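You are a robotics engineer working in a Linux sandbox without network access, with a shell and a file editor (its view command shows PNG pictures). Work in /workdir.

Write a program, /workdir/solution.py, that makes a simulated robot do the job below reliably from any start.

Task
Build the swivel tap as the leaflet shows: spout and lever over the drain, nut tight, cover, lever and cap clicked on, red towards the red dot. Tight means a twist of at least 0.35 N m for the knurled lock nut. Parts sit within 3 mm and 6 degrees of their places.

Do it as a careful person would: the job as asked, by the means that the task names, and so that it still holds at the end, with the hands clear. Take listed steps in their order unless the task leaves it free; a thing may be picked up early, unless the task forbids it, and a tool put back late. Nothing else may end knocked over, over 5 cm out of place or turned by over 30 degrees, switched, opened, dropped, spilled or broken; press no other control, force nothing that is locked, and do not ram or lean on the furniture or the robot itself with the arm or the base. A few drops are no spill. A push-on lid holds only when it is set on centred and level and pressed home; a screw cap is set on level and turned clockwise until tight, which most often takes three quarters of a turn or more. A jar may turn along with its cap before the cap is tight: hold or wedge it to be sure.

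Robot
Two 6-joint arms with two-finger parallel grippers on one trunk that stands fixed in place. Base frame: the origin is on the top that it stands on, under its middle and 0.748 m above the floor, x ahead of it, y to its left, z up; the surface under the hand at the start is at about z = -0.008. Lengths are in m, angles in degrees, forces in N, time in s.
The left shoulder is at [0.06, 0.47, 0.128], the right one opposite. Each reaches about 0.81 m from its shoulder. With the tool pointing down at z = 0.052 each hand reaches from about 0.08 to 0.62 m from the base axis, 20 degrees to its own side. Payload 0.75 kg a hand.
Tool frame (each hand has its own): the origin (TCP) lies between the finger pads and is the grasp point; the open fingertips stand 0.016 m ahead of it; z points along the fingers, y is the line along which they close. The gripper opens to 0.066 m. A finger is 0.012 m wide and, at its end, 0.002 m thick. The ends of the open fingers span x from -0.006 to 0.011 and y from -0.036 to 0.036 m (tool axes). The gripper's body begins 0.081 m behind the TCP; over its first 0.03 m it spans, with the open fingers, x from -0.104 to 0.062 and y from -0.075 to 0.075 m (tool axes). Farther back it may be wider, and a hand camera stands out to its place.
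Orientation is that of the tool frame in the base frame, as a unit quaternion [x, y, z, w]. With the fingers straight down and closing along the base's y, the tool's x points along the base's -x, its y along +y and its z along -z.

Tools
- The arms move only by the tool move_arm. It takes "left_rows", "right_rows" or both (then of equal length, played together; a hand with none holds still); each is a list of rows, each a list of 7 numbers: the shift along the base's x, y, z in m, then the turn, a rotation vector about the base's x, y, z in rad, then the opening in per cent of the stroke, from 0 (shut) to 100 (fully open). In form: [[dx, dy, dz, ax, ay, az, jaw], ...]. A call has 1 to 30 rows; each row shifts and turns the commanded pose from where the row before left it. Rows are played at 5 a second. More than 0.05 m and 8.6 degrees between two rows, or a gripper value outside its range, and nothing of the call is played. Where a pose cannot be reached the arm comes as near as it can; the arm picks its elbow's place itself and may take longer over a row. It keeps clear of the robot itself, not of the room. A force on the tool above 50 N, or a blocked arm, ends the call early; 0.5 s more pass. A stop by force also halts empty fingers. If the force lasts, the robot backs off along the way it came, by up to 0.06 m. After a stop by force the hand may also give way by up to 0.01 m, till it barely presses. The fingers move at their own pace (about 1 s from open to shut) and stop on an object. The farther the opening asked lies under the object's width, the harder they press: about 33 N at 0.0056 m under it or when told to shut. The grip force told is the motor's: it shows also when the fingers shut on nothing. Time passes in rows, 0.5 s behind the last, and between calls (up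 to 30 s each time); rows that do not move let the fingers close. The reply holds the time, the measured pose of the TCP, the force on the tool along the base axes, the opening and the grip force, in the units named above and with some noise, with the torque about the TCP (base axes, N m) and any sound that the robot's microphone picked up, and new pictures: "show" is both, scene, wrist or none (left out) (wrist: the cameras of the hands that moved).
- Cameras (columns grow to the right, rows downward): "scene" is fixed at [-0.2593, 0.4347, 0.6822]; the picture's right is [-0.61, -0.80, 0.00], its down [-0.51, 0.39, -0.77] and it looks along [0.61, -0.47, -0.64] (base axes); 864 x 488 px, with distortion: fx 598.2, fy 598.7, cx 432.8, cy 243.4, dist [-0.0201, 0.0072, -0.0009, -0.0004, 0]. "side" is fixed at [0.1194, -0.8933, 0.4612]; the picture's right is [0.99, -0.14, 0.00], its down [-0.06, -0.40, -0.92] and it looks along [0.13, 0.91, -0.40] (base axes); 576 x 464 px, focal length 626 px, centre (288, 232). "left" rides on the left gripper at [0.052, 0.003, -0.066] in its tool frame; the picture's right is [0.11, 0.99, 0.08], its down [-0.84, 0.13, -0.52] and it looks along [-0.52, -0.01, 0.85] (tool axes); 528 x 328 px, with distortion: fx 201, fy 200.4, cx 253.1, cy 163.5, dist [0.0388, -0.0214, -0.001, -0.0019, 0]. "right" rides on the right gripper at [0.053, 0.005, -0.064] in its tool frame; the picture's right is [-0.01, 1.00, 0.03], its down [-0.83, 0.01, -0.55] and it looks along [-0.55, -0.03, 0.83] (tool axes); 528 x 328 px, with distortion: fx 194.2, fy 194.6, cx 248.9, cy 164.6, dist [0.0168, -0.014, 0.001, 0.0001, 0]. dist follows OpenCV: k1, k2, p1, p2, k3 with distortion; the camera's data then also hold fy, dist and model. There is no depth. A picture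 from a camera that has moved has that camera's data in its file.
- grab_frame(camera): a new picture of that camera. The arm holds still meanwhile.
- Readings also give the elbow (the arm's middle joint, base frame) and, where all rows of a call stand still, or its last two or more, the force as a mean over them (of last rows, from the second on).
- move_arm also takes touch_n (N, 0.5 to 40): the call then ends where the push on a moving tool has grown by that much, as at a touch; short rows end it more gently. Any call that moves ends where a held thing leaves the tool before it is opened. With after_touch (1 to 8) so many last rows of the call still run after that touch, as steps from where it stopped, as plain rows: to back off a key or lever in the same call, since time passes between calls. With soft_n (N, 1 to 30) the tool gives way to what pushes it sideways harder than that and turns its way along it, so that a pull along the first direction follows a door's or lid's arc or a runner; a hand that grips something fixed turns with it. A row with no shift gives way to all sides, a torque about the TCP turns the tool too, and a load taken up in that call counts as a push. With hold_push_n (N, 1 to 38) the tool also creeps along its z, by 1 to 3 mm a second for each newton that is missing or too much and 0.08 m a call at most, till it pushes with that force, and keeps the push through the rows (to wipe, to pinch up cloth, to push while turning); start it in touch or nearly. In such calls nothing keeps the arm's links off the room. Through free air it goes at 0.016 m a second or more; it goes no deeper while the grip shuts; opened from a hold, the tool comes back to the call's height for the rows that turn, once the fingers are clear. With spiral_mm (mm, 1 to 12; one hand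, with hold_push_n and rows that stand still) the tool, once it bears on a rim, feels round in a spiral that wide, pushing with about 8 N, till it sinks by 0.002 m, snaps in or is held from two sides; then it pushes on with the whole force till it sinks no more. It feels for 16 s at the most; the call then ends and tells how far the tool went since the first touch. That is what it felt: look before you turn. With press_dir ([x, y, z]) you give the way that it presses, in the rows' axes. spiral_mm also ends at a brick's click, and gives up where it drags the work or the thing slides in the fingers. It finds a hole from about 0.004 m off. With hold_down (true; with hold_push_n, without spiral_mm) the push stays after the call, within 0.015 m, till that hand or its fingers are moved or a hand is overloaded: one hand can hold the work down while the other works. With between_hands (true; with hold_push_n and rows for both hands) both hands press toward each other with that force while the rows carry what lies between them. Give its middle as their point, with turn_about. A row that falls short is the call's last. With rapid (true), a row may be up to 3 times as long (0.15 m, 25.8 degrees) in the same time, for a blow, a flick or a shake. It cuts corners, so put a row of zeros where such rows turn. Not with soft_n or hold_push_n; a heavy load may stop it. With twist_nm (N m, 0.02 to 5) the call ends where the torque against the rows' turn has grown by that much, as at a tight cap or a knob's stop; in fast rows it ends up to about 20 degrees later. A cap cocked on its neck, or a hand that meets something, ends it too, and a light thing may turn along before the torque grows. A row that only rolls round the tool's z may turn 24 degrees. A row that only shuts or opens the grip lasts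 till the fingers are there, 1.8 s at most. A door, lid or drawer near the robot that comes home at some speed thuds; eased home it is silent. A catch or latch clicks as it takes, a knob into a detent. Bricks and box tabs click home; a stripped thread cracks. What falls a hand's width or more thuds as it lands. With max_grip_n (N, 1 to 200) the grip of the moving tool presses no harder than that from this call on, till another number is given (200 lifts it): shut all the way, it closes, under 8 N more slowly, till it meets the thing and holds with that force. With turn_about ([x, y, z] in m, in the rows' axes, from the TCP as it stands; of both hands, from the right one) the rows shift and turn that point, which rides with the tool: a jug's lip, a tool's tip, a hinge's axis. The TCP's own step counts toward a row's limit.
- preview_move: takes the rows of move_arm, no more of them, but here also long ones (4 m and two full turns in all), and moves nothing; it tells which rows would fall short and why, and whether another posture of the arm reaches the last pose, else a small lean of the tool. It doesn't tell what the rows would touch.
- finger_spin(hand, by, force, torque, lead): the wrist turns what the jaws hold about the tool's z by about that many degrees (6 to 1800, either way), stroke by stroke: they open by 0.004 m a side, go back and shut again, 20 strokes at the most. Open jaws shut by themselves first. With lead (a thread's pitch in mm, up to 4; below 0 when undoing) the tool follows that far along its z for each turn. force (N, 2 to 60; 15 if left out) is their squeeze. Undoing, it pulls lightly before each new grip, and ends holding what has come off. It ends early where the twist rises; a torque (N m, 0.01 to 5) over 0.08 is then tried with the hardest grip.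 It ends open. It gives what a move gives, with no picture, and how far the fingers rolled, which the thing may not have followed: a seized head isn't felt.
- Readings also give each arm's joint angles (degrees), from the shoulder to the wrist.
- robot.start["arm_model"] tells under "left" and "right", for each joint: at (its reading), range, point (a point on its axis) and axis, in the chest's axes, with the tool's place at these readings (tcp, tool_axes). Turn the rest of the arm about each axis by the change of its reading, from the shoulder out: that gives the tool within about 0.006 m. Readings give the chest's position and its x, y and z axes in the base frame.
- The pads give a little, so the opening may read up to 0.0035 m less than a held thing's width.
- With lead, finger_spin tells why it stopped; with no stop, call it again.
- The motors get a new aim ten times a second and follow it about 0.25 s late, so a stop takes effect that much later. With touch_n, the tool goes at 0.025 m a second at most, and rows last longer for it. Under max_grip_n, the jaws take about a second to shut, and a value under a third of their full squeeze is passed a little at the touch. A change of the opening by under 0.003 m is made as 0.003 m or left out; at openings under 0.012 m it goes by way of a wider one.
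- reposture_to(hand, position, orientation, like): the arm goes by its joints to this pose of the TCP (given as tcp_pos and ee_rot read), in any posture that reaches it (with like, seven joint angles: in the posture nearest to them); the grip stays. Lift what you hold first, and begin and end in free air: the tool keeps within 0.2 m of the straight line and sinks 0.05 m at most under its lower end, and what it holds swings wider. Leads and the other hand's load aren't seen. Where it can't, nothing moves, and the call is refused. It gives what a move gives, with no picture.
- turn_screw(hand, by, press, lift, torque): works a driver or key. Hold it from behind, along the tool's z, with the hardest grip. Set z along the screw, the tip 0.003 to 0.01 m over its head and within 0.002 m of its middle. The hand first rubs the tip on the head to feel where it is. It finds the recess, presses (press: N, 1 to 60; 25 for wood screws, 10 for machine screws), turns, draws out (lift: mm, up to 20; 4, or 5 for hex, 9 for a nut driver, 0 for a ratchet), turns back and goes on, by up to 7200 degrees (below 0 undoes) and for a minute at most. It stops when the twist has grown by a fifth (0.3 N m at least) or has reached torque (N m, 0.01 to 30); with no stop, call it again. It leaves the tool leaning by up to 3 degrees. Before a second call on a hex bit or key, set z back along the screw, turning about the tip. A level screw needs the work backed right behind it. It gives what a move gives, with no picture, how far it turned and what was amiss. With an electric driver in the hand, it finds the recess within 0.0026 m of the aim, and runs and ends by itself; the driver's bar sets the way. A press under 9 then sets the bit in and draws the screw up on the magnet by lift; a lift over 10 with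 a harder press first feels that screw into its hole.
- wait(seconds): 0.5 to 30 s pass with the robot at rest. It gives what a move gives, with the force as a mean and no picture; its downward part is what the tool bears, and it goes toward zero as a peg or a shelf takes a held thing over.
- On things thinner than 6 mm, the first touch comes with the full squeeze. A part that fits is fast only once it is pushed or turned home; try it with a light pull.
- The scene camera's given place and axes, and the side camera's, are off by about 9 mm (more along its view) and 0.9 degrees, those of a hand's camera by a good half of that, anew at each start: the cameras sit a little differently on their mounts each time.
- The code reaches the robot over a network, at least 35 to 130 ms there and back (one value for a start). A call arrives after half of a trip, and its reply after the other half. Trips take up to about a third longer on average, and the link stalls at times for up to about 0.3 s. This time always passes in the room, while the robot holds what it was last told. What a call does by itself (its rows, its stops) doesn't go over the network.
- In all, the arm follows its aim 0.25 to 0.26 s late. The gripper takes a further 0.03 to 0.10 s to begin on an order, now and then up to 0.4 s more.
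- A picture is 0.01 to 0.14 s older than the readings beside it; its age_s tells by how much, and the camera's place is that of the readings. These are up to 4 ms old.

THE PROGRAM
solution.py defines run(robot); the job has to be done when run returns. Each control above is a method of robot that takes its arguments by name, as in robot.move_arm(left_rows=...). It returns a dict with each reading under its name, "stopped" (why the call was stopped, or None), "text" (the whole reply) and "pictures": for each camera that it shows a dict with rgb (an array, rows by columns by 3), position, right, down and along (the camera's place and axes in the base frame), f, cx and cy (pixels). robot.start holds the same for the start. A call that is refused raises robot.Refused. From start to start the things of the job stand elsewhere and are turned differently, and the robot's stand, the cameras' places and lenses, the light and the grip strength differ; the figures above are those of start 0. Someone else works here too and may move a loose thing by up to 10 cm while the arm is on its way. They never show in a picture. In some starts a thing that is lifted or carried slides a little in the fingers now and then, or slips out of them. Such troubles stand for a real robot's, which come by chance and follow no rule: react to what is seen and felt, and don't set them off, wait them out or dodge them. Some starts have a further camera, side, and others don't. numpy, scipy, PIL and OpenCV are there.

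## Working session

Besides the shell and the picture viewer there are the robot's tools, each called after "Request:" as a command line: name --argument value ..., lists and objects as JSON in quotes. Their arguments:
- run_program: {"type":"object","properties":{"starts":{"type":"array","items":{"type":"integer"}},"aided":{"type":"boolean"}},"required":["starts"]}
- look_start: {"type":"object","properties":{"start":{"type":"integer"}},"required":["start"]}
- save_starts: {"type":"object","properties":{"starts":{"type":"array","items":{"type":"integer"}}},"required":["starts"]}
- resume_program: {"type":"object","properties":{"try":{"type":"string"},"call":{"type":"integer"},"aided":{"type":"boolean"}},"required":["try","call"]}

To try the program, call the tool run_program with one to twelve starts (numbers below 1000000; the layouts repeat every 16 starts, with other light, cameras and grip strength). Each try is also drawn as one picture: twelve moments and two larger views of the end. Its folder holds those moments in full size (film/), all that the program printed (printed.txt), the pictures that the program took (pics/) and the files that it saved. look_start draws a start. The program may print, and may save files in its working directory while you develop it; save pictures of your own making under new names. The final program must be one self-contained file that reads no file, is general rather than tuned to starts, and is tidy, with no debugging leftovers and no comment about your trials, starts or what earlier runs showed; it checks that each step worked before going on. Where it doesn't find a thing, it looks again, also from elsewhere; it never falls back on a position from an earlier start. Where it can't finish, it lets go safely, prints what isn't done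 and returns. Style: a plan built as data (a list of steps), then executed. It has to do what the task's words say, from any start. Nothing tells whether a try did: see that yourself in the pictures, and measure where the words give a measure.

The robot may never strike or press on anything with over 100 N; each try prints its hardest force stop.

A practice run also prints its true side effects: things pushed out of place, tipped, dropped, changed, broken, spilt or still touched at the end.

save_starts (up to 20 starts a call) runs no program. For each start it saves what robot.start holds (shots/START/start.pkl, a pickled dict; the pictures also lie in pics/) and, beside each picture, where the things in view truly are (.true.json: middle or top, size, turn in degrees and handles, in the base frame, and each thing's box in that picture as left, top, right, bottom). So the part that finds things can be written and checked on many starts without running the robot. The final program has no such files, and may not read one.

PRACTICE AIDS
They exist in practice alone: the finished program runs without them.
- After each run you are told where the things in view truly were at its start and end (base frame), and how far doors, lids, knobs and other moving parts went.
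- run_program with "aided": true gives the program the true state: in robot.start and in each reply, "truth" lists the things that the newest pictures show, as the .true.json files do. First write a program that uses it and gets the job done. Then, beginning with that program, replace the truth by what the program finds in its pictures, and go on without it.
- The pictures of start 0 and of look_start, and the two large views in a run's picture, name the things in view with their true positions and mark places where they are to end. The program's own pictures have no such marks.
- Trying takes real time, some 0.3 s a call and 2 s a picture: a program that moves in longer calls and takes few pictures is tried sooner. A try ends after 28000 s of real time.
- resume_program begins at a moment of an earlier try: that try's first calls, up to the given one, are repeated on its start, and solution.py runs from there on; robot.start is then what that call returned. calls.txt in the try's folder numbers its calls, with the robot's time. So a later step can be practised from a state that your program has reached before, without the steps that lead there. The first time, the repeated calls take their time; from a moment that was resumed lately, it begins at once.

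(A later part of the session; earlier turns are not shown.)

Request:
run_program --starts '[400,401,402,403,404,405,413,414]'

```text
start 400: the program ran to its end; ended at 1138 s after 579 calls; force stops 0; side effects: none; picture: runs/054_start400/film.png
truly, at the start (base frame, m): slide ring middle [0.326, 0.245, -0.004], turned 76.0 degrees; chrome spout middle [0.47, 0.144, 0.013], turned -174.0 degrees; slide ring middle [0.191, 0.221, -0.004], turned 60.0 degrees; tap cartridge middle [0.197, -0.017, 0.024], turned 19.0 degrees; knurled lock nut middle [0.23, -0.279, 0.0], turned -34.0 degrees; dome cover middle [0.325, -0.37, 0.005], turned 65.0 degrees; tap lever middle [0.403, -0.095, 0.007], turned -150.0 degrees; index cap middle [0.371, -0.249, -0.003], turned -52.0 degrees; leaflet middle [0.64, 0.093, 0.131], turned -81.0 degrees
truly, at the end (base frame, m): slide ring middle [0.384, 0.062, 0.044], turned -49.0 degrees; chrome spout middle [0.328, 0.052, 0.07], turned -80.0 degrees; slide ring middle [0.384, 0.061, 0.096], turned 99.0 degrees; tap cartridge middle [0.383, 0.061, 0.113], turned -79.0 degrees; knurled lock nut middle [0.385, 0.061, 0.113], turned 78.0 degrees; dome cover middle [0.385, 0.061, 0.114], turned -165.0 degrees; tap lever middle [0.352, 0.054, 0.145], turned -77.0 degrees; index cap middle [0.385, 0.061, 0.16], turned -80.0 degrees; plumbing toolbox lid middle [0.58, 0.573, 0.155], turned to -0.0 degrees (shut 0.0, open 105.0); leaflet middle [0.64, 0.093, 0.131], turned -81.0 degrees
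truly, parts that move: plumbing toolbox lid turns from 0 (shut) to 105 (open) degrees: -0 at the start, -0 to -0 on the way, -0 at the end
Done: find the plate and the parts.
Done: slide the first ring onto the body.
Done: slide the spout on, over the drain.
Done: slide the second ring on.
Done: set the cartridge in, its lug in the notch.
Done: set the lock nut on its thread.
Done: tighten the lock nut.
Done: swing the spout over the drain.
Done: set the cover on.
Done: click the cover home.
Done: set the lever on, over the drain.
Done: click the lever home.
Done: set the cap on, red towards the red dot.
Done: click the cap home.
Done: see that the spout is still over the drain.
Done: take the hands clear.

start 401: the program ran to its end; ended at 1271 s after 594 calls; force stops 0; side effects: none; picture: runs/054_start401/film.png
truly, at the start (base frame, m): slide ring middle [0.295, 0.434, -0.002], turned 24.0 degrees; chrome spout middle [0.385, -0.091, 0.014], turned 172.0 degrees; slide ring middle [0.068, 0.179, -0.002], turned 104.0 degrees; tap cartridge middle [0.311, 0.25, 0.025], turned -107.0 degrees; knurled lock nut middle [0.23, -0.33, 0.001], turned 120.0 degrees; dome cover middle [0.113, -0.305, 0.006], turned -176.0 degrees; tap lever middle [0.438, 0.23, 0.008], turned -57.0 degrees; index cap middle [0.205, -0.036, -0.002], turned 56.0 degrees; plumbing toolbox lid middle [0.711, 0.508, 0.172], turned to -0.0 degrees (shut 0.0, open 105.0); duct tape middle [0.566, -0.433, 0.019], turned -115.0 degrees
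truly, at the end (base frame, m): slide ring middle [0.369, 0.08, 0.095], turned -145.0 degrees; chrome spout middle [0.314, 0.088, 0.069], turned -98.0 degrees; slide ring middle [0.37, 0.08, 0.044], turned -69.0 degrees; tap cartridge middle [0.368, 0.08, 0.111], turned -96.0 degrees; knurled lock nut middle [0.37, 0.08, 0.112], turned 103.0 degrees; dome cover middle [0.37, 0.08, 0.112], turned 39.0 degrees; tap lever middle [0.337, 0.084, 0.142], turned -98.0 degrees; index cap middle [0.37, 0.08, 0.157], turned -97.0 degrees; duct tape middle [0.566, -0.433, 0.019], turned -115.0 degrees
truly, parts that move: plumbing toolbox lid turns from 0 (shut) to 105 (open) degrees: -0 at the start, -0 to -0 on the way, -0 at the end
Done: find the plate and the parts.
Done: slide the first ring onto the body.
Done: slide the spout on, over the drain.
Done: slide the second ring on.
Done: set the cartridge in, its lug in the notch.
Done: set the lock nut on its thread.
Done: tighten the lock nut.
Done: swing the spout over the drain.
Done: set the cover on.
Done: click the cover home.
Trouble with the step 'set the lever on, over the drain': stopped in row 7 (left hand): the held thing left the tool; the commanded pose is now the measured one.
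Done: set the lever on, over the drain.
Done: click the lever home.
Done: set the cap on, red towards the red dot.
Done: click the cap home.
Done: see that the spout is still over the drain.
Done: take the hands clear.

start 402: the program ran to its end; ended at 1244 s after 599 calls; force stops 0; side effects: none; picture: runs/054_start402/film.png
truly, at the start (base frame, m): slide ring middle [0.333, 0.157, -0.005], turned -50.0 degrees; chrome spout middle [0.425, 0.273, 0.01], turned 180.0 degrees; slide ring middle [0.112, 0.246, -0.005], turned 78.0 degrees; tap cartridge middle [0.407, -0.126, 0.02], turned -31.0 degrees; knurled lock nut middle [0.265, -0.295, -0.002], turned -82.0 degrees; dome cover middle [0.116, -0.216, 0.003], turned 13.0 degrees; tap lever middle [0.272, -0.116, 0.005], turned 155.0 degrees; index cap middle [0.237, -0.415, -0.004], turned -105.0 degrees; leaflet middle [0.601, -0.066, 0.121], turned -95.0 degrees
truly, at the end (base frame, m): slide ring middle [0.351, -0.022, 0.039], turned -137.0 degrees; chrome spout middle [0.3, -0.01, 0.061], turned -103.0 degrees; slide ring middle [0.351, -0.022, 0.085], turned -14.0 degrees; tap cartridge middle [0.349, -0.021, 0.1], turned -104.0 degrees; knurled lock nut middle [0.351, -0.022, 0.101], turned -77.0 degrees; dome cover middle [0.351, -0.022, 0.101], turned -156.0 degrees; tap lever middle [0.321, -0.016, 0.129], turned -102.0 degrees; index cap middle [0.351, -0.022, 0.143], turned -102.0 degrees; plumbing toolbox lid middle [0.683, 0.385, 0.166], turned to -0.0 degrees (shut 0.0, open 105.0); duct tape middle [0.489, -0.56, 0.014], turned -136.0 degrees; leaflet middle [0.601, -0.066, 0.121], turned -95.0 degrees
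truly, parts that move: plumbing toolbox lid turns from 0 (shut) to 105 (open) degrees: -0 at the start, -0 to -0 on the way, -0 at the end
Done: find the plate and the parts.
Trouble with the step 'slide the first ring onto the body': the slide ring is not where it was seen.
Done: slide the first ring onto the body.
Done: slide the spout on, over the drain.
Done: slide the second ring on.
Done: set the cartridge in, its lug in the notch.
Trouble with the step 'set the lock nut on its thread': stopped in row 8 (right hand): the held thing left the tool; the commanded pose is now the measured one.
Done: set the lock nut on its thread.
Done: tighten the lock nut.
Done: swing the spout over the drain.
Done: set the cover on.
Done: click the cover home.
Done: set the lever on, over the drain.
Done: click the lever home.
Done: set the cap on, red towards the red dot.
Done: click the cap home.
Done: see that the spout is still over the drain.
Done: take the hands clear.

start 403: the program ran to its end; ended at 1151 s after 526 calls; force stops 0; side effects: none; picture: runs/054_start403/film.png
truly, at the start (base frame, m): slide ring middle [0.087, 0.131, -0.003], turned -87.0 degrees; chrome spout middle [0.255, 0.269, 0.015], turned 82.0 degrees; slide ring middle [0.122, 0.328, -0.003], turned 150.0 degrees; tap cartridge middle [0.085, 0.048, 0.025], turned 111.0 degrees; knurled lock nut middle [0.096, -0.2, 0.001], turned 50.0 degrees; dome cover middle [0.297, -0.337, 0.006], turned -138.0 degrees; tap lever middle [0.233, -0.233, 0.008], turned 33.0 degrees; index cap middle [0.166, -0.314, -0.002], turned 146.0 degrees; leaflet middle [0.549, -0.109, 0.131], turned -81.0 degrees; plumbing toolbox lid middle [0.616, 0.42, 0.171], turned to -0.0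 degrees (shut 0.0, open 105.0)
truly, at the end (base frame, m): slide ring middle [0.317, -0.016, 0.098], turned 12.0 degrees; chrome spout middle [0.259, -0.012, 0.072], turned -94.0 degrees; slide ring middle [0.317, -0.017, 0.046], turned 73.0 degrees; tap cartridge middle [0.315, -0.017, 0.115], turned -95.0 degrees; knurled lock nut middle [0.317, -0.017, 0.116], turned -81.0 degrees; dome cover middle [0.317, -0.017, 0.116], turned 127.0 degrees; tap lever middle [0.283, -0.014, 0.148], turned -94.0 degrees; index cap middle [0.317, -0.017, 0.163], turned -95.0 degrees; leaflet middle [0.549, -0.109, 0.131], turned -81.0 degrees; plumbing toolbox lid middle [0.616, 0.42, 0.171], turned to -0.0 degrees (shut 0.0, open 105.0); plumbing toolbox middle [0.617, 0.42, 0.059], turned -89.0 degrees
truly, parts that move: plumbing toolbox lid turns from 0 (shut) to 105 (open) degrees: -0 at the start, -0 to -0 on the way, -0 at the end
Done: find the plate and the parts.
Done: slide the first ring onto the body.
Done: slide the spout on, over the drain.
Done: slide the second ring on.
Done: set the cartridge in, its lug in the notch.
Done: set the lock nut on its thread.
Done: tighten the lock nut.
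Done: swing the spout over the drain.
Done: set the cover on.
Done: click the cover home.
Done: set the lever on, over the drain.
Done: click the lever home.
Done: set the cap on, red towards the red dot.
Done: click the cap home.
Done: see that the spout is still over the drain.
Done: take the hands clear.

start 404: the program ran to its end; ended at 2379 s after 945 calls; force stops 0; side effects: none; picture: runs/054_start404/film.png
truly, at the start (base frame, m): slide ring middle [0.157, -0.034, 0.001], turned 33.0 degrees; chrome spout middle [0.234, 0.309, 0.016], turned 168.0 degrees; slide ring middle [0.319, 0.325, 0.001], turned 128.0 degrees; tap cartridge middle [0.478, 0.081, 0.025], turned 133.0 degrees; knurled lock nut middle [0.375, -0.282, 0.004], turned -115.0 degrees; dome cover middle [0.322, -0.098, 0.008], turned -18.0 degrees; tap lever middle [0.402, 0.156, 0.01], turned -36.0 degrees; index cap middle [0.139, -0.089, 0.001], turned -19.0 degrees; leaflet middle [0.658, -0.009, 0.138], turned -92.0 degrees; plumbing toolbox lid middle [0.699, 0.439, 0.16], turned to -0.0 degrees (shut 0.0, open 105.0)
truly, at the end (base frame, m): slide ring middle [0.404, 0.043, 0.088], turned -124.0 degrees; chrome spout middle [0.353, 0.048, 0.065], turned -95.0 degrees; slide ring middle [0.403, 0.044, 0.043], turned -124.0 degrees; tap cartridge middle [0.402, 0.044, 0.102], turned -97.0 degrees; knurled lock nut middle [0.403, 0.044, 0.103], turned -19.0 degrees; dome cover middle [0.403, 0.044, 0.103], turned 7.0 degrees; tap lever middle [0.374, 0.046, 0.13], turned -96.0 degrees; index cap middle [0.407, 0.052, 0.146], turned -94.0 degrees
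truly, parts that move: plumbing toolbox lid turns from 0 (shut) to 105 (open) degrees: -0 at the start, -0 to -0 on the way, -0 at the end
Done: find the plate and the parts.
Done: slide the first ring onto the body.
Done: slide the spout on, over the drain.
Done: slide the second ring on.
Done: set the cartridge in, its lug in the notch.
Trouble with the step 'set the lock nut on its thread': the lock nut is not where it was seen.
Done: set the lock nut on its thread.
Done: tighten the lock nut.
Done: swing the spout over the drain.
Done: set the cover on.
Done: click the cover home.
Done: set the lever on, over the drain.
Done: click the lever home.
Done: set the cap on, red towards the red dot.
Trouble with the step 'click the cap home': the cap is not where it was seen.
Trouble with the step 'click the cap home': the cap is not where it was seen.
Trouble with the step 'click the cap home': no hand can stand the cap up from where it lies.
Trouble with the step 'click the cap home': no hand can stand the cap up from where it lies.
Trouble with the step 'click the cap home': no hand can stand the cap up from where it lies.
Trouble with the step 'click the cap home': no hand can stand the cap up from where it lies.
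Not done: click the cap home; see that the spout is still over the drain

start 405: the program ran to its end; ended at 1445 s after 698 calls; force stops 0; side effects: none; picture: runs/054_start405/film.png
truly, at the start (base frame, m): slide ring middle [0.152, 0.122, -0.005], turned 60.0 degrees; chrome spout middle [0.262, 0.389, 0.011], turned -34.0 degrees; slide ring middle [0.383, 0.17, -0.005], turned 20.0 degrees; tap cartridge middle [0.379, -0.092, 0.02], turned 33.0 degrees; knurled lock nut middle [0.261, -0.361, -0.001], turned 80.0 degrees; dome cover middle [0.225, -0.127, 0.003], turned -137.0 degrees; tap lever middle [0.35, -0.177, 0.005], turned 75.0 degrees; index cap middle [0.517, -0.189, -0.004], turned -154.0 degrees; leaflet middle [0.64, 0.067, 0.12], turned -89.0 degrees
truly, at the end (base frame, m): slide ring middle [0.367, 0.019, 0.038], turned -103.0 degrees; chrome spout middle [0.316, 0.017, 0.06], turned -88.0 degrees; slide ring middle [0.367, 0.019, 0.083], turned 83.0 degrees; tap cartridge middle [0.365, 0.019, 0.098], turned -88.0 degrees; knurled lock nut middle [0.367, 0.019, 0.098], turned 67.0 degrees; dome cover middle [0.367, 0.019, 0.099], turned 134.0 degrees; tap lever middle [0.337, 0.018, 0.126], turned -89.0 degrees; index cap middle [0.367, 0.019, 0.139], turned -89.0 degrees; plumbing toolbox lid middle [0.622, 0.501, 0.148], turned to -0.0 degrees (shut 0.0, open 105.0)
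truly, parts that move: plumbing toolbox lid turns from 0 (shut) to 105 (open) degrees: -0 at the start, -0 to -0 on the way, -0 at the end
Done: find the plate and the parts.
Done: slide the first ring onto the body.
Done: slide the spout on, over the drain.
Done: slide the second ring on.
Trouble with the step 'set the cartridge in, its lug in the notch': the right arm cannot reach [0.367 0.021 0.151].
Done: set the cartridge in, its lug in the notch.
Done: set the lock nut on its thread.
Done: tighten the lock nut.
Done: swing the spout over the drain.
Done: set the cover on.
Done: click the cover home.
Done: set the lever on, over the drain.
Done: click the lever home.
Trouble with the step 'set the cap on, red towards the red dot': the cap is not where it was seen.
Done: set the cap on, red towards the red dot.
Done: click the cap home.
Done: see that the spout is still over the drain.
Done: take the hands clear.

start 413: the program ran to its end; ended at 995 s after 369 calls; force stops 0; side effects: none; picture: runs/054_start413/film.png
truly, at the start (base frame, m): slide ring middle [0.18, 0.024, -0.004], turned 6.0 degrees; chrome spout middle [0.338, 0.231, 0.012], turned 177.0 degrees; slide ring middle [0.17, 0.187, -0.004], turned -39.0 degrees; tap cartridge middle [0.206, -0.499, 0.022], turned -99.0 degrees; knurled lock nut middle [0.441, -0.067, 0.0], turned -15.0 degrees; dome cover middle [0.022, -0.266, 0.004], turned -49.0 degrees; tap lever middle [0.342, -0.256, 0.006], turned -160.0 degrees; index cap middle [0.187, -0.294, -0.003], turned 104.0 degrees; leaflet middle [0.6, -0.111, 0.123], turned -96.0 degrees; plumbing toolbox lid middle [0.576, 0.373, 0.148], turned to -0.0 degrees (shut 0.0, open 105.0); plumbing toolbox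 middle [0.577, 0.373, 0.05], turned -107.0 degrees
truly, at the end (base frame, m): slide ring middle [0.324, -0.093, 0.041], turned 95.0 degrees; chrome spout middle [0.271, -0.091, 0.063], turned -92.0 degrees; slide ring middle [0.322, -0.091, 0.1], turned -131.0 degrees; tap cartridge middle [0.206, -0.499, 0.022], turned -99.0 degrees; knurled lock nut middle [0.441, -0.067, 0.0], turned -15.0 degrees; dome cover middle [0.022, -0.266, 0.004], turned -49.0 degrees; tap lever middle [0.342, -0.256, 0.006], turned -160.0 degrees; index cap middle [0.187, -0.294, -0.003], turned 104.0 degrees; plumbing toolbox lid middle [0.576, 0.373, 0.148], turned to -0.0 degrees (shut 0.0, open 105.0); plumbing toolbox middle [0.577, 0.373, 0.05], turned -107.0 degrees; leaflet middle [0.6, -0.111, 0.123], turned -96.0 degrees
truly, parts that move: plumbing toolbox lid turns from 0 (shut) to 105 (open) degrees: -0 at the start, -0 to -0 on the way, -0 at the end
Done: find the plate and the parts.
Done: slide the first ring onto the body.
Done: slide the spout on, over the drain.
Trouble with the step 'slide the second ring on': stopped in row 3 (left hand): the held thing left the tool; the commanded pose is now the measured one.
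Trouble with the step 'slide the second ring on': no hand can stand the slide ring up from where it lies.
Trouble with the step 'slide the second ring on': no hand can stand the slide ring up from where it lies.
Trouble with the step 'slide the second ring on': no hand can stand the slide ring up from where it lies.
Trouble with the step 'slide the second ring on': no hand can stand the slide ring up from where it lies.
Trouble with the step 'slide the second ring on': no hand can stand the slide ring up from where it lies.
Not done: slide the second ring on; set the cartridge in, its lug in the notch; set the lock nut on its thread; tighten the lock nut; swing the spout over the drain; set the cover on; click the cover home; set the lever on, over the drain; click the lever home; set the cap on, red towards the red dot; click the cap home; see that the spout is still over the drain

start 414: the program ran to its end; ended at 1118 s after 553 calls; force stops 0; side effects: none; picture: runs/054_start414/film.png
truly, at the start (base frame, m): slide ring middle [0.271, 0.302, 0.001], turned 94.0 degrees; chrome spout middle [0.218, 0.174, 0.017], turned 82.0 degrees; slide ring middle [0.136, 0.056, 0.001], turned -43.0 degrees; tap cartridge middle [0.261, -0.322, 0.027], turned 85.0 degrees; knurled lock nut middle [0.209, -0.283, 0.004], turned 178.0 degrees; dome cover middle [0.194, -0.17, 0.009], turned 54.0 degrees; tap lever middle [0.347, -0.206, 0.011], turned -50.0 degrees; index cap middle [0.286, -0.355, 0.001], turned 126.0 degrees; leaflet middle [0.572, -0.017, 0.137], turned -87.0 degrees; plumbing toolbox lid middle [0.519, 0.441, 0.167], turned to -0.0 degrees (shut 0.0, open 105.0); plumbing toolbox middle [0.52, 0.441, 0.059], turned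 -92.0 degrees
truly, at the end (base frame, m): slide ring middle [0.316, -0.048, 0.096], turned 178.0 degrees; chrome spout middle [0.262, -0.054, 0.071], turned -83.0 degrees; slide ring middle [0.317, -0.048, 0.047], turned -157.0 degrees; tap cartridge middle [0.315, -0.048, 0.112], turned -82.0 degrees; knurled lock nut middle [0.317, -0.048, 0.113], turned -118.0 degrees; dome cover middle [0.317, -0.048, 0.113], turned -44.0 degrees; tap lever middle [0.285, -0.051, 0.143], turned -83.0 degrees; index cap middle [0.317, -0.048, 0.157], turned -84.0 degrees; plumbing toolbox lid middle [0.519, 0.441, 0.167], turned to -0.0 degrees (shut 0.0, open 105.0); plumbing toolbox middle [0.52, 0.441, 0.059], turned -92.0 degrees; leaflet middle [0.572, -0.017, 0.137], turned -87.0 degrees
truly, parts that move: plumbing toolbox lid turns from 0 (shut) to 105 (open) degrees: -0 at the start, -0 to -0 on the way, -0 at the end
Done: find the plate and the parts.
Done: slide the first ring onto the body.
Done: slide the spout on, over the drain.
Done: slide the second ring on.
Done: set the cartridge in, its lug in the notch.
Done: set the lock nut on its thread.
Done: tighten the lock nut.
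Done: swing the spout over the drain.
Done: set the cover on.
Done: click the cover home.
Done: set the lever on, over the drain.
Done: click the lever home.
Done: set the cap on, red towards the red dot.
Done: click the cap home.
Done: see that the spout is still over the drain.
Done: take the hands clear.
```

View /workdir/runs/054_start413/film.png

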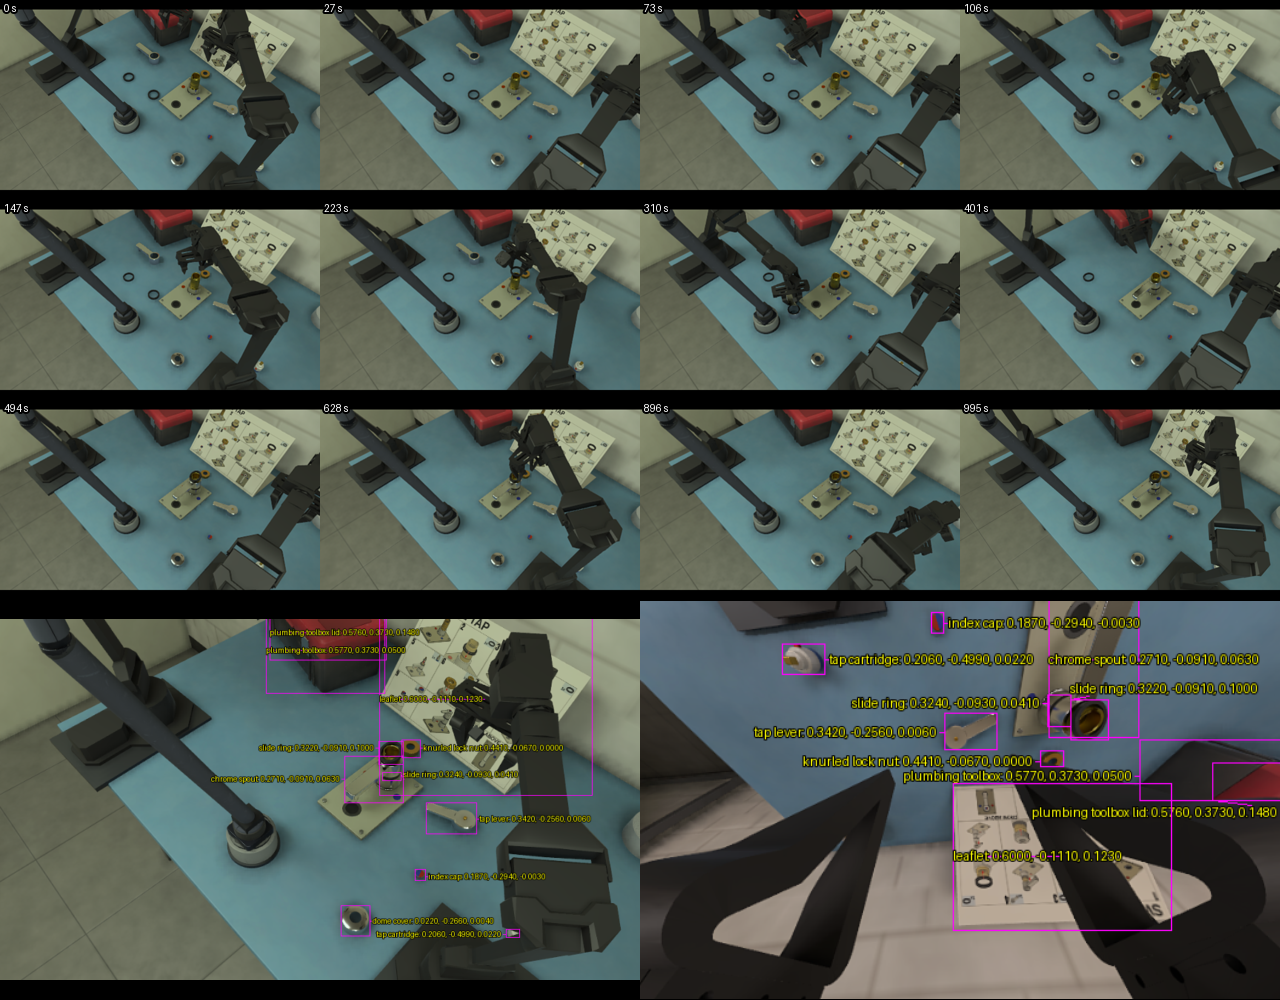

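```bash
cd /workdir && ls runs/054_start413 runs/054_start413/film; ls runs/054_start413/pics | grep png | wc -l; grep -n "left the tool" runs/054_start413/calls.txt | cut -c1-200; head -3 runs/054_start413/calls.txt | cut -c1-200; cat src/82_click.py; cat src/65_search.py
```

```text
runs/054_start413:
calls.txt
film
film.png
pics
printed.txt
solution.py

runs/054_start413/film:
00_0s.png
01_27s.png
02_73s.png
03_106s.png
04_147s.png
05_223s.png
06_310s.png
07_401s.png
08_494s.png
09_628s.png
10_896s.png
11_995s.png
116
1 5.4 s move_arm
2 9.8 s move_arm
3 9.9 s grab_frame
# ---------------------------------------------------------------- clicking parts home

# how far outward and sideways of the axis the fingertips are set
PRESS_SPOTS = [(0, 0), (0, 0), (2.5, 0), (-2.5, 0), (0, 2), (0, -2)]


def upright_over(arm, place):
    """The tool with its fingertips at place, as upright as the arm gets it there."""
    tool = arm.within_reach(frame(place + UP * PAD[2], hand_axes(arm, place, 0)))
    return frame(place, tool[:3, :3]) @ frame(-PAD)


def sight_top(cell, arm, part, depth):
    """Fits the topmost part from above, its height free by depth, and centres the arm on it."""
    view = sight_tap(cell, arm.look())
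    sight_spout(cell, [view])
    others = [thing for thing in cell.things if thing is not part]
    fit = fit_edges([view], part, spread((2, 2, depth), 0), WIDE, others)
    trace("top", part, fit, float(cell.plate.local(fit.thing.position)[2]))
    if fit.share > 0.4:
        arm.shift = arm.shift - (fit.thing.position - part.position) * [1, 1, 0]
    return replace(fit, thing=turned_to_red(view, fit.thing)) if part.shape is CAP else fit


def press_on(cell, arm, part, spot):
    """Presses on the top of a part with the fingertips, on either side of what sticks out of it."""
    place = part.world(UP * (part.shape.height - 6 * (part.shape is LEVER)))
    axes = upright_over(arm, place + UP * 8 * MM)[:3, :3]
    lower_corner = (axes[:, 2] * [1, 1, 0] * 25 * MM).clip(-3 * MM, 3 * MM)
    touch = frame(place + lower_corner + arm.bearing(place) @ (*spot, 0) * MM, axes)
    arm.set_jaw(part.shape.grip.width * part.unit - 26 * MM)
    arm.move(raised(touch, 8 * MM) @ frame(-PAD), 6 * MM)
    arm.settle(raised(touch, 8 * MM), spread((0.9, 0.9, 3.5), 1), frame(PAD))
    arm.guide([raised(touch, height * MM) for height in (6, 4, 2, 1, 0, -1)], frame(PAD), -2 * UP)
    with suppress(Blocked):
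        for push in np.linspace(8, PUSH_LIMIT + 3, 6):
            here = raised(touch, to_world(arm.tool, PAD)[2] - touch[2, 3])
            arm.guide([here] * 3, frame(PAD), -push * UP)
            trace("press", float(push), gap(touch, arm.tool @ frame(PAD)), arm)
    arm.ease()
    arm.rise(cell.top + HOVER - to_world(arm.tool, PAD)[2])
    arm.set_jaw(STROKE)


def click_home(cell, fitting):
    """Presses the part until it snaps. One that has turned or come off is put on anew."""
    for tries, spot in enumerate(PRESS_SPOTS):
        if cell.built[-1].shape is not fitting.shape:
            put_on(cell, fitting)
        part, arm = cell.built[-1], cell.nearer_arm(cell.plate.position)
        cell.park(cell.other(arm))
        cell.travel(arm, upright_over(arm, part.world(UP * (part.shape.height + 15))))
        fit = sight_top(cell, arm, part, 0.2)
        twist = heading(inverse(part.pose) @ fit.thing.pose)
        trace("twist", float(twist / DEG), cell.snapped)
        if fit.share < 0.3 and not cell.snapped:
            cell.lost_at = cell.built.pop().position
        elif abs(twist) > min(3.2 + tries + 2 * cell.snapped, 5.2) * DEG and tries < 4:
            cell.loose.append(cell.built.pop().at(swung(part.pose, twist)))
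        elif cell.snapped and tries:
            return
        else:
            press_on(cell, arm, part, spot)
    if part in cell.built:
        watch_from_aside(cell, arm, part.middle)
        proud = (sight_seat(cell, arm, part).thing.position - part.position)[2]
        if cell.snapped or proud < fitting.snap * MM / 2:
            return
    raise Trouble(f"the {part.shape.name} does not click home")


# ---------------------------------------------------------------- parts gone astray

SEARCH_VIEWS = [(-100, 0, 0, 0.27), (0, 0, 0, 0.27), (100, 0, 0, 0.27)]
CLOSE_VIEWS = [(90, 0, -25), (30, 25, 0), (0, 0, 0), (-90, 0, 25)]
SECOND_SURVEY = [(0.36, 0.42, -45), (0.42, 0.20, -60), (0.34, 0.08, -130), (0.20, 0.05, -40),
                 (0.22, 0.33, -150)]
TUMBLED = spread(3, 6)  # the freedom of a fit to a part that may lie in any way


def around(place, reach):
    return place[:2] - reach, place[:2] + reach


def unexplained(cell, views):
    """The views pooled, with the edges of known things masked out."""
    for view, thing in itertools.product(views, cell.things):
        for pixel in view.outline(thing)[1]:
            cv2.circle(view.mask, np.round(pixel).astype(int).tolist(), 2, 0, -1)
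    return Pool(views)


def sweeps(cell):
    """Views and their area: first of where a part was lost, then of the whole table."""
    if cell.lost_at is not None:
        place, cell.lost_at = cell.lost_at * [1, 1, 0], None
        arm = cell.nearer_hand(place)
        cell.park(cell.other(arm))
        yield cell.look_at(arm, place, SEARCH_VIEWS), around(place, 0.22)
    for stations in (SURVEY, SECOND_SURVEY):
        views = []
        for arm in cell.arms:
            cell.park(cell.other(arm))
            views += cell.look_over(arm, stations)
        yield views, WHOLE_TABLE


def plausibility(cell, part):
    """Parts mostly land on their feet on the bare table, and never inside one another."""
    core = part.world(np.vstack([core[:, :3] for core, _ in CORES[part.shape]]))
    if any(other.distance(core).min() < 0 for other in cell.loose):
        return 0
    tilt = lean(part.pose)
    steady = 1 + 0.04 * (tilt < 15 * DEG) - 0.25 * np.sin(2 * tilt) ** 2
    if length((part.position - cell.plate.position)[:2]) < 6 * MM:
        return 0.8 * steady
    over_plate = cell.plate.distance(core * [1, 1, 0] + cell.plate.position * UP) < 3 * MM
    clutter = (over_plate | (cell.table.distance(core) < 10 * MM)).mean()
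    levels = [cell.level, cell.plate.position[2]][:1 + over_plate.any()]
    afloat = np.abs(part.skin()[:, 2].min() - levels).min()
    return steady * (1 - 0.3 * clutter) / (1 + (afloat / (20 * MM)) ** 2)


def sightings(cell, shape, views, area, seeds=()):
    """Fits of a part in any posture on the table, the plate or the tap, as (merit, part)."""
    if not views:
        return []
    pool, chart = unexplained(cell, views), Chart(*area, 2 * MM)
    part, levels = Thing(shape, frame(), cell.plate.unit), [cell.level, cell.plate.position[2]]
    points = chart.points(levels[1] + 4 * MM)
    allowed = (cell.table.distance(points) > -20 * MM) & (cell.clearance(points[..., None, :]) > 0)
    seeds = [*seeds, *rough_poses(pool, part, chart, levels, allowed)]
    if length(chart.places - cell.plate.position[:2]).min() < 30 * MM:
        seeds += [part.at(cell.on_axis(height)) for height in range(36, 156, 6)
                  if cell.on_axis(height)[2, 3] < cell.top + 5 * MM]
    fits = [fit_fallen(pool, seed, TUMBLED, cell.things) for seed in seeds]
    for level in levels:
        _, seed = best_of(pool.candidates(shape, chart, level, part.unit, cell.things + cell.stand))
        fits += [fit_fallen(pool, seed, SLIDING, cell.things)] if seed else []
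    return sorted(((merit * plausibility(cell, laid), laid) for merit, laid in fits),
                  key=lambda each: -each[0])


def settled(cell, part):
    """The part, upright and resting on the table or the plate if it is nearly so."""
    if lean(part.pose) * np.ptp(part.shape.skin()[:, 0]) < 7:
        part = part.at(frame(part.position, about_z(heading(part.pose))))
    for level in (cell.level, cell.plate.position[2]):
        if part.skin()[:, 2].min() < level + 5 * MM:
            return part.resting(level)
    return part


def locate(cell, shape):
    """A loose part of that shape. What has gone astray is sought nearby, then everywhere."""
    for part in cell.loose:
        if part.shape is shape:
            return part
    tried, close_fits = [], []
    for enough, (views, area) in zip((0.33, 0.3, 0.26), sweeps(cell)):
        for merit, guess in sightings(cell, shape, views, area)[:8]:
            if merit < 0.22 or any(length(guess.middle - place) < 40 * MM for place in tried):
                continue
            tried.append(guess.middle)
            trace("guess", float(merit), guess.middle, float(lean(guess.pose) / DEG))
            arm, size = cell.nearer_arm(guess.middle), length(guess.skin() - guess.middle).max()
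            cell.park(cell.other(arm))
            ways = [(*way, 0.15 + size / 2) for way in CLOSE_VIEWS]
            close = cell.look_at(arm, guess.middle, ways)
            trace("dump", cell, shape, "close", guess.middle, close)
            close_fits += sightings(cell, shape, close, around(guess.middle, 0.05 + size), [guess])
            merit, part = best_of(close_fits)
            trace("close", float(merit), part and part.position, part and float(lean(part.pose) / DEG), part and truth_of(part))
            if merit > 0.4:
                break
        merit, part = best_of(close_fits)
        if merit > enough:
            cell.loose.insert(0, settled(cell, part))
            return cell.loose[0]
    raise Trouble(f"the {shape.name} is not to be seen on the table")
```

```bash
cd /workdir && ls runs/054_start413/pics | grep png | tr '\n' ' ' | cut -c1-2500; echo; awk '$2>400 && $2<520' runs/054_start413/calls.txt | awk '{printf "%s:%s:%s ",$1,$2,substr($4,1,4)}'; cat runs/054_start413/pics/060_*.json | head -c 600; cat mont.py dev/mont.py 2>/dev/null | head -20
```

```text
000_left.png 000_right.png 000_scene.png 000_side.png 004_scene.png 005_side.png 007_left.png 010_left.png 012_left.png 015_left.png 018_left.png 021_left.png 023_left.png 026_left.png 030_left.png 032_left.png 035_left.png 038_left.png 040_left.png 044_left.png 048_right.png 051_right.png 053_right.png 056_right.png 058_right.png 061_right.png 063_right.png 066_right.png 070_right.png 072_right.png 075_right.png 077_right.png 080_right.png 084_right.png 088_right.png 090_right.png 097_right.png 103_left.png 104_right.png 130_left.png 131_right.png 134_left.png 135_right.png 141_left.png 144_left.png 150_left.png 152_left.png 163_right.png 165_right.png 170_right.png 176_left.png 177_right.png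 199_left.png 200_right.png 203_left.png 204_right.png 211_left.png 213_left.png 218_left.png 223_left.png 224_right.png 238_left.png 240_left.png 242_left.png 248_right.png 250_right.png 252_right.png 254_right.png 258_right.png 260_right.png 262_right.png 264_right.png 268_left.png 270_left.png 272_left.png 274_left.png 276_left.png 279_left.png 282_right.png 284_right.png 286_right.png 288_right.png 290_right.png 293_right.png 295_right.png 297_right.png 300_right.png 303_right.png 305_right.png 307_right.png 310_right.png 315_left.png 318_left.png 320_left.png 323_left.png 326_left.png 328_left.png 330_left.png 332_left.png 334_left.png 337_left.png 342_right.png 344_right.png 346_right.png 348_right.png 351_right.png 356_left.png 358_left.png 360_left.png 365_right.png 367_right.png 370_right.png 374_left.png 376_left.png 378_left.png 381_left.png 

175:400.6:move 176:402.2:move 177:408.8:move 178:415.4:move 179:416.6:move 180:416.7:grab 181:418.3:move 182:418.4:grab 183:420.0:move 184:421.7:move 185:423.5:move 186:423.6:grab 187:430.3:move 188:432.7:move 189:439.8:move 190:441.4:move 191:441.5:grab 192:441.6:grab 193:443.6:move 194:444.6:move 195:446.0:move 196:447.8:move 197:450.4:move 198:451.8:move 199:452.8:move 200:454.2:move 201:460.9:move 202:462.6:move 203:468.3:move 204:468.4:grab 205:473.6:move 206:473.7:grab 207:478.7:move 208:478.8:grab 209:493.9:move 210:495.5:move 211:502.1:move 212:502.9:move 213:502.9:grab 214:508.2:move 215:508.2:grab 216:511.7:move 217:511.8:grab 218:518.4:move 219:518.5:grab import sys, cv2, numpy as np
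def mont(files,out,cols=3,scale=1.0,rot=False):
    ims=[cv2.imread(f) if isinstance(f,str) else f for f in files]
    if rot: ims=[cv2.rotate(i,cv2.ROTATE_180) for i in ims]
    ims=[cv2.resize(i,None,fx=scale,fy=scale,interpolation=cv2.INTER_CUBIC if scale>1 else cv2.INTER_AREA) for i in ims]
    for f,i in zip(files,ims):
        if isinstance(f,str): cv2.putText(i,f.split('/')[-1][:-4],(3,12),0,0.45,(0,255,255),1)
    h=max(i.shape[0] for i in ims); w=max(i.shape[1] for i in ims)
    rows=(len(ims)+cols-1)//cols
    M=np.zeros((rows*h,cols*w,3),np.uint8)
    for k,i in enumerate(ims): M[k//cols*h:k//cols*h+i.shape[0],k%cols*w:k%cols*w+i.shape[1]]=i
    cv2.imwrite(out,M)
if __name__=='__main__':
    mont(sys.argv[4:],'/workdir/pics/m.png',int(sys.argv[1]),float(sys.argv[2]),sys.argv[3]=='r')cat: 'runs/054_start413/pics/060_*.json': No such file or directory
```

```bash
cd /workdir && cat src/77_righting.py; sed -n 95,231p src/40_arm.py
```

```text
# ---------------------------------------------------------------- standing fallen parts up

ROUND = [about_z(yaw) for yaw in YAWS]
SIDES, FACES = ROUND[::12], [about_x(np.pi / 2), about_x(-np.pi / 2)]


@dataclass
class Pinch:
    """A place to hold a part by, however it lies. Closings are axes with y along the width."""
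    middle: tuple
    width: float
    closings: list


PINCHES = {
    RING: [Pinch((0, 0, 4), 54, ROUND)],
    SPOUT: [Pinch((-48, 0, 28), 28.8, SIDES), Pinch((-48, 0, 28), 16, FACES)],
    CARTRIDGE: [Pinch((0, 0, 36), 30, ROUND)],
    NUT: [Pinch((0, 0, 7), 46, ROUND)],
    COVER: [Pinch((0, 0, 9), 54, ROUND)],
    LEVER: [Pinch((0, 0, 10), 50, ROUND), Pinch((-36, 0, 18), 6, FACES)],
    CAP: [Pinch((0, 0, 4), 19, ROUND)],
}


def least_tilt(part, pinch, hold):
    """The held part as upright as it gets close over the ground, with the hand clear of that."""
    skin = hand_skin(opening_for(pinch.width * part.unit))
    margins = np.where(skin[:, 2] < -0.05, 10 * MM, 1 * MM)
    axis = np.cross(UP, hold[:3, 2]) + 1e-3 * hold[:3, 0]
    for tilt in np.arange(0, 181, 4) * DEG:
        pose = part.at(frame(axes=turn(axis / length(axis) * tilt))).resting(0).pose
        fall = (margins - to_world(pose @ hold, skin)[:, 2]).max()
        allowed = 18 * MM if pinch.closings is not ROUND and tilt > 100 * DEG else 3 * MM
        if fall < allowed and lean(pose @ hold) > 105 * DEG:
            break
    return frame(UP * max(fall, 0) - part.at(pose).middle * [1, 1, 0]) @ pose


def pose_cost(cell, arm, tool, skin, part):
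    """How ill it suits to have the hand at that pose and to lift it from there."""
    room = min(arm.room(tool), arm.room(raised(tool, 60 * MM)))
    if room < 2 * DEG:
        return np.inf
    points = to_world(tool, skin)
    heights = points[:, 2] - cell.level
    tips = skin[:, 2] > 0
    nearest = min(cell.clearance(points[~tips], [part]), heights[~tips].min(),
                  3 * cell.clearance(points[tips], [part]), 6 * heights[tips].min())
    crowding = max(20 * MM - cell.table.distance(points).min(), 0) / (5 * MM)
    if nearest < 2 * MM or crowding > 7:
        return np.inf
    return (12 * MM / nearest) ** 2 + 10 * DEG / room + crowding


def righting_holds(cell, part):
    """The holds for picking a fallen part up, as (pinch, leg), with the goal at the origin."""
    for pinch in PINCHES[part.shape]:
        width = pinch.width * part.unit
        skin = hand_skin(opening_for(width))
        for closing, pitch, depth in itertools.product(pinch.closings, range(0, 360, 5), (6, 3, 0)):
            axes = closing @ about_y(pitch * DEG) @ DOWN
            hold = frame(np.multiply(pinch.middle, part.unit), axes) @ frame(UP * depth * MM - PAD)
            tool = part.pose @ hold
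            if tool[2, 2] > -0.6 or part.distance(to_world(tool, skin)).min() < 2 * MM:
                continue
            for arm in cell.arms:
                if np.isfinite(cost := pose_cost(cell, arm, tool, skin, part)):
                    goal = least_tilt(part, pinch, hold)
                    fall = part.at(goal).middle[2] * (pinch.closings is not ROUND)
                    cost += (lean(goal) / (4 * DEG) + fall / (2 * MM) + 40 * tool[2, 1] ** 2
                             + 8 * tool[2, 0] ** 2 - 0.7 * depth)
                    yield pinch, Leg(cost, arm, hold, width, goal)


def righting_leg(cell, part):
    """The carry that leaves a fallen part nearest to upright on a bare place, and its pinch."""
    holds = sorted(righting_holds(cell, part), key=lambda each: each[1].cost)[:12]
    choices = []
    spots = [spot for side in (-1, 1) for spot in bare_spots(cell, part, [(0.3, 0.22 * side, 0)])]
    for (pinch, leg), spot, yaw in itertools.product(holds, spots, YAWS):
        goal = frame(spot, about_z(yaw)) @ leg.goal
        if leg.arm.room(goal @ leg.hold) < 0:
            continue
        skin = part.at(goal).skin()
        space = min(cell.clearance(skin, [part]), cell.table.distance(skin).min(), 60 * MM)
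        cost = pose_cost(cell, leg.arm, goal @ leg.hold, hand_skin(leg.width), part)
        if np.isfinite(cost):
            choices.append((leg.cost + cost - space / (5 * MM), pinch, replace(leg, goal=goal)))
    if not choices:
        raise Trouble(f"no hand can stand the {part.shape.name} up from where it lies")
    return min(choices, key=lambda choice: choice[0])[1:]


def roll_upright(arm, pinch):
    """Draws the held part over its edge on the table, so that it turns between the fingers."""
    part, tool = arm.held, arm.tool
    point = frame(arm.load.world(pinch.middle))
    axis = np.cross(part.pose[:3, 2], UP)
    axis, shares = axis / length(axis), np.linspace(0, 1, 25)
    turns = [turn(axis * lean(part.pose) * share) @ part.pose[:3, :3] for share in 0.9 * shares]
    heights = np.array([part.at(frame(axes=axes)).resting(0).world(pinch.middle)[2]
                        for axes in turns])
    way = np.cross(axis, UP)
    places = (part.world(pinch.middle) + np.outer(heights - heights[0], UP)
              + np.outer(np.cumsum(heights) * lean(part.pose) / len(shares), way))
    excess = max(np.pi - lean(tool) - 30 * DEG, 0)
    poses = [frame(place, turn(-axis * excess * share) @ tool[:3, :3])
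             for place, share in zip(places, shares)]
    arm.gentle = True
    for first in range(0, len(poses), 5):
        arm.guide(poses[first:first + 5], point, 3 * way - 8 * UP, max_grip_n=10)
        trace("roll", gap(poses[first + 4], arm.tool @ point), arm, truth_of(part))
        if gap(poses[first + 4], arm.tool @ point)[2] > 9 * MM:
            break


def stand_up(cell, part):
    """Turns a fallen part upright, or else nearer to that, and leaves it on the table."""
    pinch, leg = righting_leg(cell, part)
    arm = leg.arm
    trace("RIGHT", part, arm.name, float(leg.cost), float(lean(part.pose) / DEG), float(180 - lean(part.pose @ leg.hold) / DEG), float(180 - lean(leg.goal @ leg.hold) / DEG), float(lean(leg.goal) / DEG))
    pick(cell, part, leg)
    lower(cell, arm, leg.goal)
    if pinch.closings is ROUND and lean(leg.goal) > 2 * DEG:
        roll_upright(arm, pinch)
    cell.lost_at, arm.load = arm.held.middle, None
    arm.set_jaw(opening_for(leg.width + 25 * MM))
    away = -arm.tool[:3, 2] * [1, 1, pinch.closings is ROUND]
    arm.move(frame(50 * MM * away) @ arm.tool, 6 * MM)
    arm.jaw = 100.0
    arm.rise(60 * MM)


        return Thing(finger_blocks(self.width), self.tool, MM)

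    def skin(self):
        """Points on the hand and on what it holds, in the tool frame."""
        loads = [self.load.world(self.load.shape.skin())] if self.load else []
        return np.vstack([hand_skin(self.width), *loads])

    def jacobian(self, point):
        """The motion of a pose that rides with the tool, for a turn of each joint."""
        here = self.tool @ point
        return np.stack([gap(here, self.tool_at(self.joints + nudge) @ point) / 1e-5
                         for nudge in 1e-5 * np.eye(6)], 1)

    def take_in(self, reply):
        def reading(key):
            return np.array(reply[f"{self.name}_{key}"], float)

        axes = Rotation.from_quat(reading("ee_rot")).as_matrix()
        self.joints = self.unchain(frame(reading("tcp_pos"), axes))
        self.width, self.squeeze = float(reading("width")), float(reading("finger_force"))
        self.force, self.torque = reading("wrist_force"), reading("wrist_torque")
        return reply

    def call(self, control, **arguments):
        """Uses a control of the robot and listens for a part snapping home or popping off."""
        try:
            reply = control(**arguments)
        except self.robot.Refused as refusal:
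            raise Trouble(f"the robot refused: {refusal}") from None
        heard = reply["text"].partition("heard:")[2].partition("\n")[0]
        if "snap" in heard or "pop" in heard:
            self.snapped = heard.rfind("snap") > heard.rfind("pop")
        return reply

    def view_of(self, picture):
        view = View(picture)
        view.arm, view.width = self, self.width
        view.joints = self.joints = self.unchain(view.pose @ inverse(self.told_mount))
        self.correct(view)
        return view

    def correct(self, view):
        """Gives a view of this hand the pose and mask that the present calibration implies."""
        tool = self.tool_at(view.joints)
        view.pose = tool @ self.mount
        view.mask[3:-3, 3:-3] = 1
        view.mask_fingers(tool)

    def look(self):
        reply = self.call(self.robot.grab_frame, camera=self.name)
        return self.view_of(reply["pictures"][self.name])

    def send(self, steps, **options):
        """Plays six-vector steps as rows."""
        rows = []
        for step in steps:
            pieces = int(max(length(step[:3]) / (49 * MM), length(step[3:]) / (8.5 * DEG))) + 1
            rows += [[*map(float, step / pieces), float(self.jaw)]] * pieces
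        for first in range(0, len(rows), 30):
            chunk = {f"{self.name}_rows": rows[first:first + 30]}
            reply = self.take_in(self.call(self.robot.move_arm, **chunk, **options))
            if reply["stopped"]:
                self.lead = np.zeros(6)
                raise Blocked(reply["stopped"])
            if "robot's body" in reply["text"]:
                raise Blocked(f"the {self.name} arm would meet the robot itself")

    def aim_through(self, aims, **options):
        """Leads the motors' aim through these joint values, from where it is now."""
        poses = [self.chain(aim - sag(aim)) for aim in [self.joints + self.lead, *aims]]
        self.send([gap(a, b) for a, b in zip(poses, poses[1:])], **options)
        self.lead = aims[-1] - self.joints

    def follow(self, path, **options):
        """Follows joint values with the aim leading by the friction, then lets the joints rest."""
        aims, lead, last = [], self.lead.clip(-FRICTION, FRICTION), self.joints
        for joints in path:
            lead = np.where(np.abs(joints - last) > 1e-5, np.sign(joints - last) * FRICTION, lead)
            aims.append(joints + lead)
            last = joints
        self.aim_through(aims + [aims[-1]] * 2 + [last], **options)
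        self.lead = (0.3 * self.lead).clip(-FRICTION, FRICTION)

    def straight(self, start, goal, pace):
        """Joint values along a straight line of the tool, pace metres apart."""
        step = gap(start, goal)
        count = int(max(length(step[:3]) / pace, length(step[3:]) / (5 * DEG))) + 1
        poses = [between(start, goal, (row + 1) / count) for row in range(count)]
        if min(map(self.room, poses)) < min(self.room(start), 0) - 3 * DEG:
            raise Trouble(f"the {self.name} arm cannot reach {np.round(goal[:3, 3], 3)}")
        return [self.joints_for(pose) for pose in poses]

    def sweep(self, start, goal, pace):
        """Joint values along a straight line of the joints."""
        way = length(self.tool_at(goal)[:3, 3] - self.tool_at(start)[:3, 3])
        change = np.abs(goal - start)
        swing = change[[0, 3, 5]].sum() + abs((goal - start)[[1, 2, 4]].sum())
        count = int(max(way / pace, swing / (6 * DEG), change[:3].max() / (3.5 * DEG))) + 1
        return list(np.linspace(start, goal, count + 1)[1:])

    def move(self, goal, pace=15 * MM, **options):
        self.follow(self.straight(self.tool, goal, pace), **options)

    def rise(self, height):
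        self.move(self.within_reach(raised(self.tool, height)), 10 * MM)

    def settle(self, goal, tolerance, point=np.eye(4), tries=8):
        """Nudges the joints until a pose that rides with the tool is at goal."""
        wanted = self.joints_for(goal @ inverse(point))
        for _ in range(tries):
            rest = gap(self.tool @ point, goal) / tolerance
            propped = rest[2] < -1 and self.force[2] > 9
            if np.abs(rest).max() < 1 or propped:
                break
            miss = wanted - self.joints
            self.aim_through([wanted + STICKING * np.tanh(miss / (0.08 * DEG))] * 2 + [wanted])
            self.lead = (0.5 * self.lead).clip(-FRICTION, FRICTION)

    def guide(self, poses, point, forces, **options):
        """Leads a pose that rides with the tool through poses while it presses with forces."""
        path = np.array([self.joints_for(pose @ inverse(point)) for pose in poses])
        course = np.diff(path, axis=0, prepend=[self.joints])
        strain = forces @ self.jacobian(point)[:3] / STIFFNESS
        self.aim_through(list(path + FRICTION * np.tanh(course / (0.05 * DEG)) + strain), **options)

    def ease(self):
        """Takes the push off."""
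        self.aim_through(np.linspace(self.joints + self.lead, self.joints, 5)[1:])
        self.lead = self.lead.clip(-FRICTION, FRICTION)

    def set_jaw(self, width):
        """Moves the fingers to that width, with no limit on their squeeze."""
        self.jaw = float(np.clip(100 * width / STROKE, 0, 100))
        self.send(np.zeros((2, 6)), **({"max_grip_n": 200} if self.gentle else {}))
        self.gentle = False
```

```bash
cd /workdir && P=runs/054_start413/pics; python3 dev/mont.py 3 0.85 r $P/218_left.png $P/223_left.png $P/224_right.png $P/248_right.png $P/250_right.png $P/252_right.png && cp pics/m.png pics/m1.png; ls runs/054_start404/pics | grep png | tail -n +95 | tr '\n' ' ' | sed 's/.png//g' | cut -c1-2500
```

```text
440_left 444_left 445_right 462_left 463_right 467_left 487_left 491_left 493_left 501_left 505_left 506_right 532_left 533_right 553_left 554_right 559_left 573_left 576_left 578_left 583_left 588_left 589_right 612_left 613_right 616_left 617_right 620_left 622_left 625_left 627_left 632_right 634_right 636_right 638_right 641_left 644_left 646_left 648_left 650_left 652_left 655_right 657_right 659_right 661_right 663_right 665_right 669_left 671_left 674_left 677_right 679_right 681_right 684_right 687_left 690_left 692_left 695_left 697_left 699_left 702_left 704_left 706_left 708_left 710_left 713_left 718_right 720_right 722_right 724_right 727_right 732_left 735_left 737_left 741_right 749_right 751_right 753_right 755_right 757_right 759_right 761_right 765_left 767_left 769_left 771_left 773_left 775_left 778_right 780_right 782_right 784_right 786_right 788_right 792_left 794_left 796_left 799_left 801_left 803_left 805_left 808_left 810_left 812_left 817_right 820_right 822_right 824_right 827_left 829_left 831_left 833_left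 836_left 840_right 842_right 844_right 846_right 849_right 853_right 855_right 863_right 865_right 867_right 869_right 871_right 873_right 875_right 878_right 880_right 882_right 885_right 889_left 891_left 893_left 895_left 897_left 899_left 902_right 904_right 906_right 908_right 910_right 912_right 915_left 917_left 921_left 924_left 926_left 928_left 930_left 933_left 935_left 937_left 940_left 942_left 944_left 946_left 949_left 951_left 953_left 955_left 959_left 963_right 965_right 967_right 969_right 972_right 977_left 979_left 981_left 
python3.13: can't open file '/workdir/dev/mont.py': [Errno 2] No such file or directory
```

View /workdir/pics/m1.png

```text
The path /workdir/pics/m1.png does not exist. Please provide a valid path.
```

```bash
cd /workdir && P=runs/054_start413/pics; python3 mont.py 3 0.85 r $P/218_left.png $P/223_left.png $P/224_right.png $P/248_right.png $P/250_right.png $P/252_right.png && cp pics/m.png pics/m1.png; P=runs/054_start404/pics; python3 mont.py 3 0.85 r $P/583_left.png $P/588_left.png $P/589_right.png $P/612_left.png $P/613_right.png $P/616_left.png $P/617_right.png $P/620_left.png $P/622_left.png && cp pics/m.png pics/m2.png
```

```text
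(no output)
```

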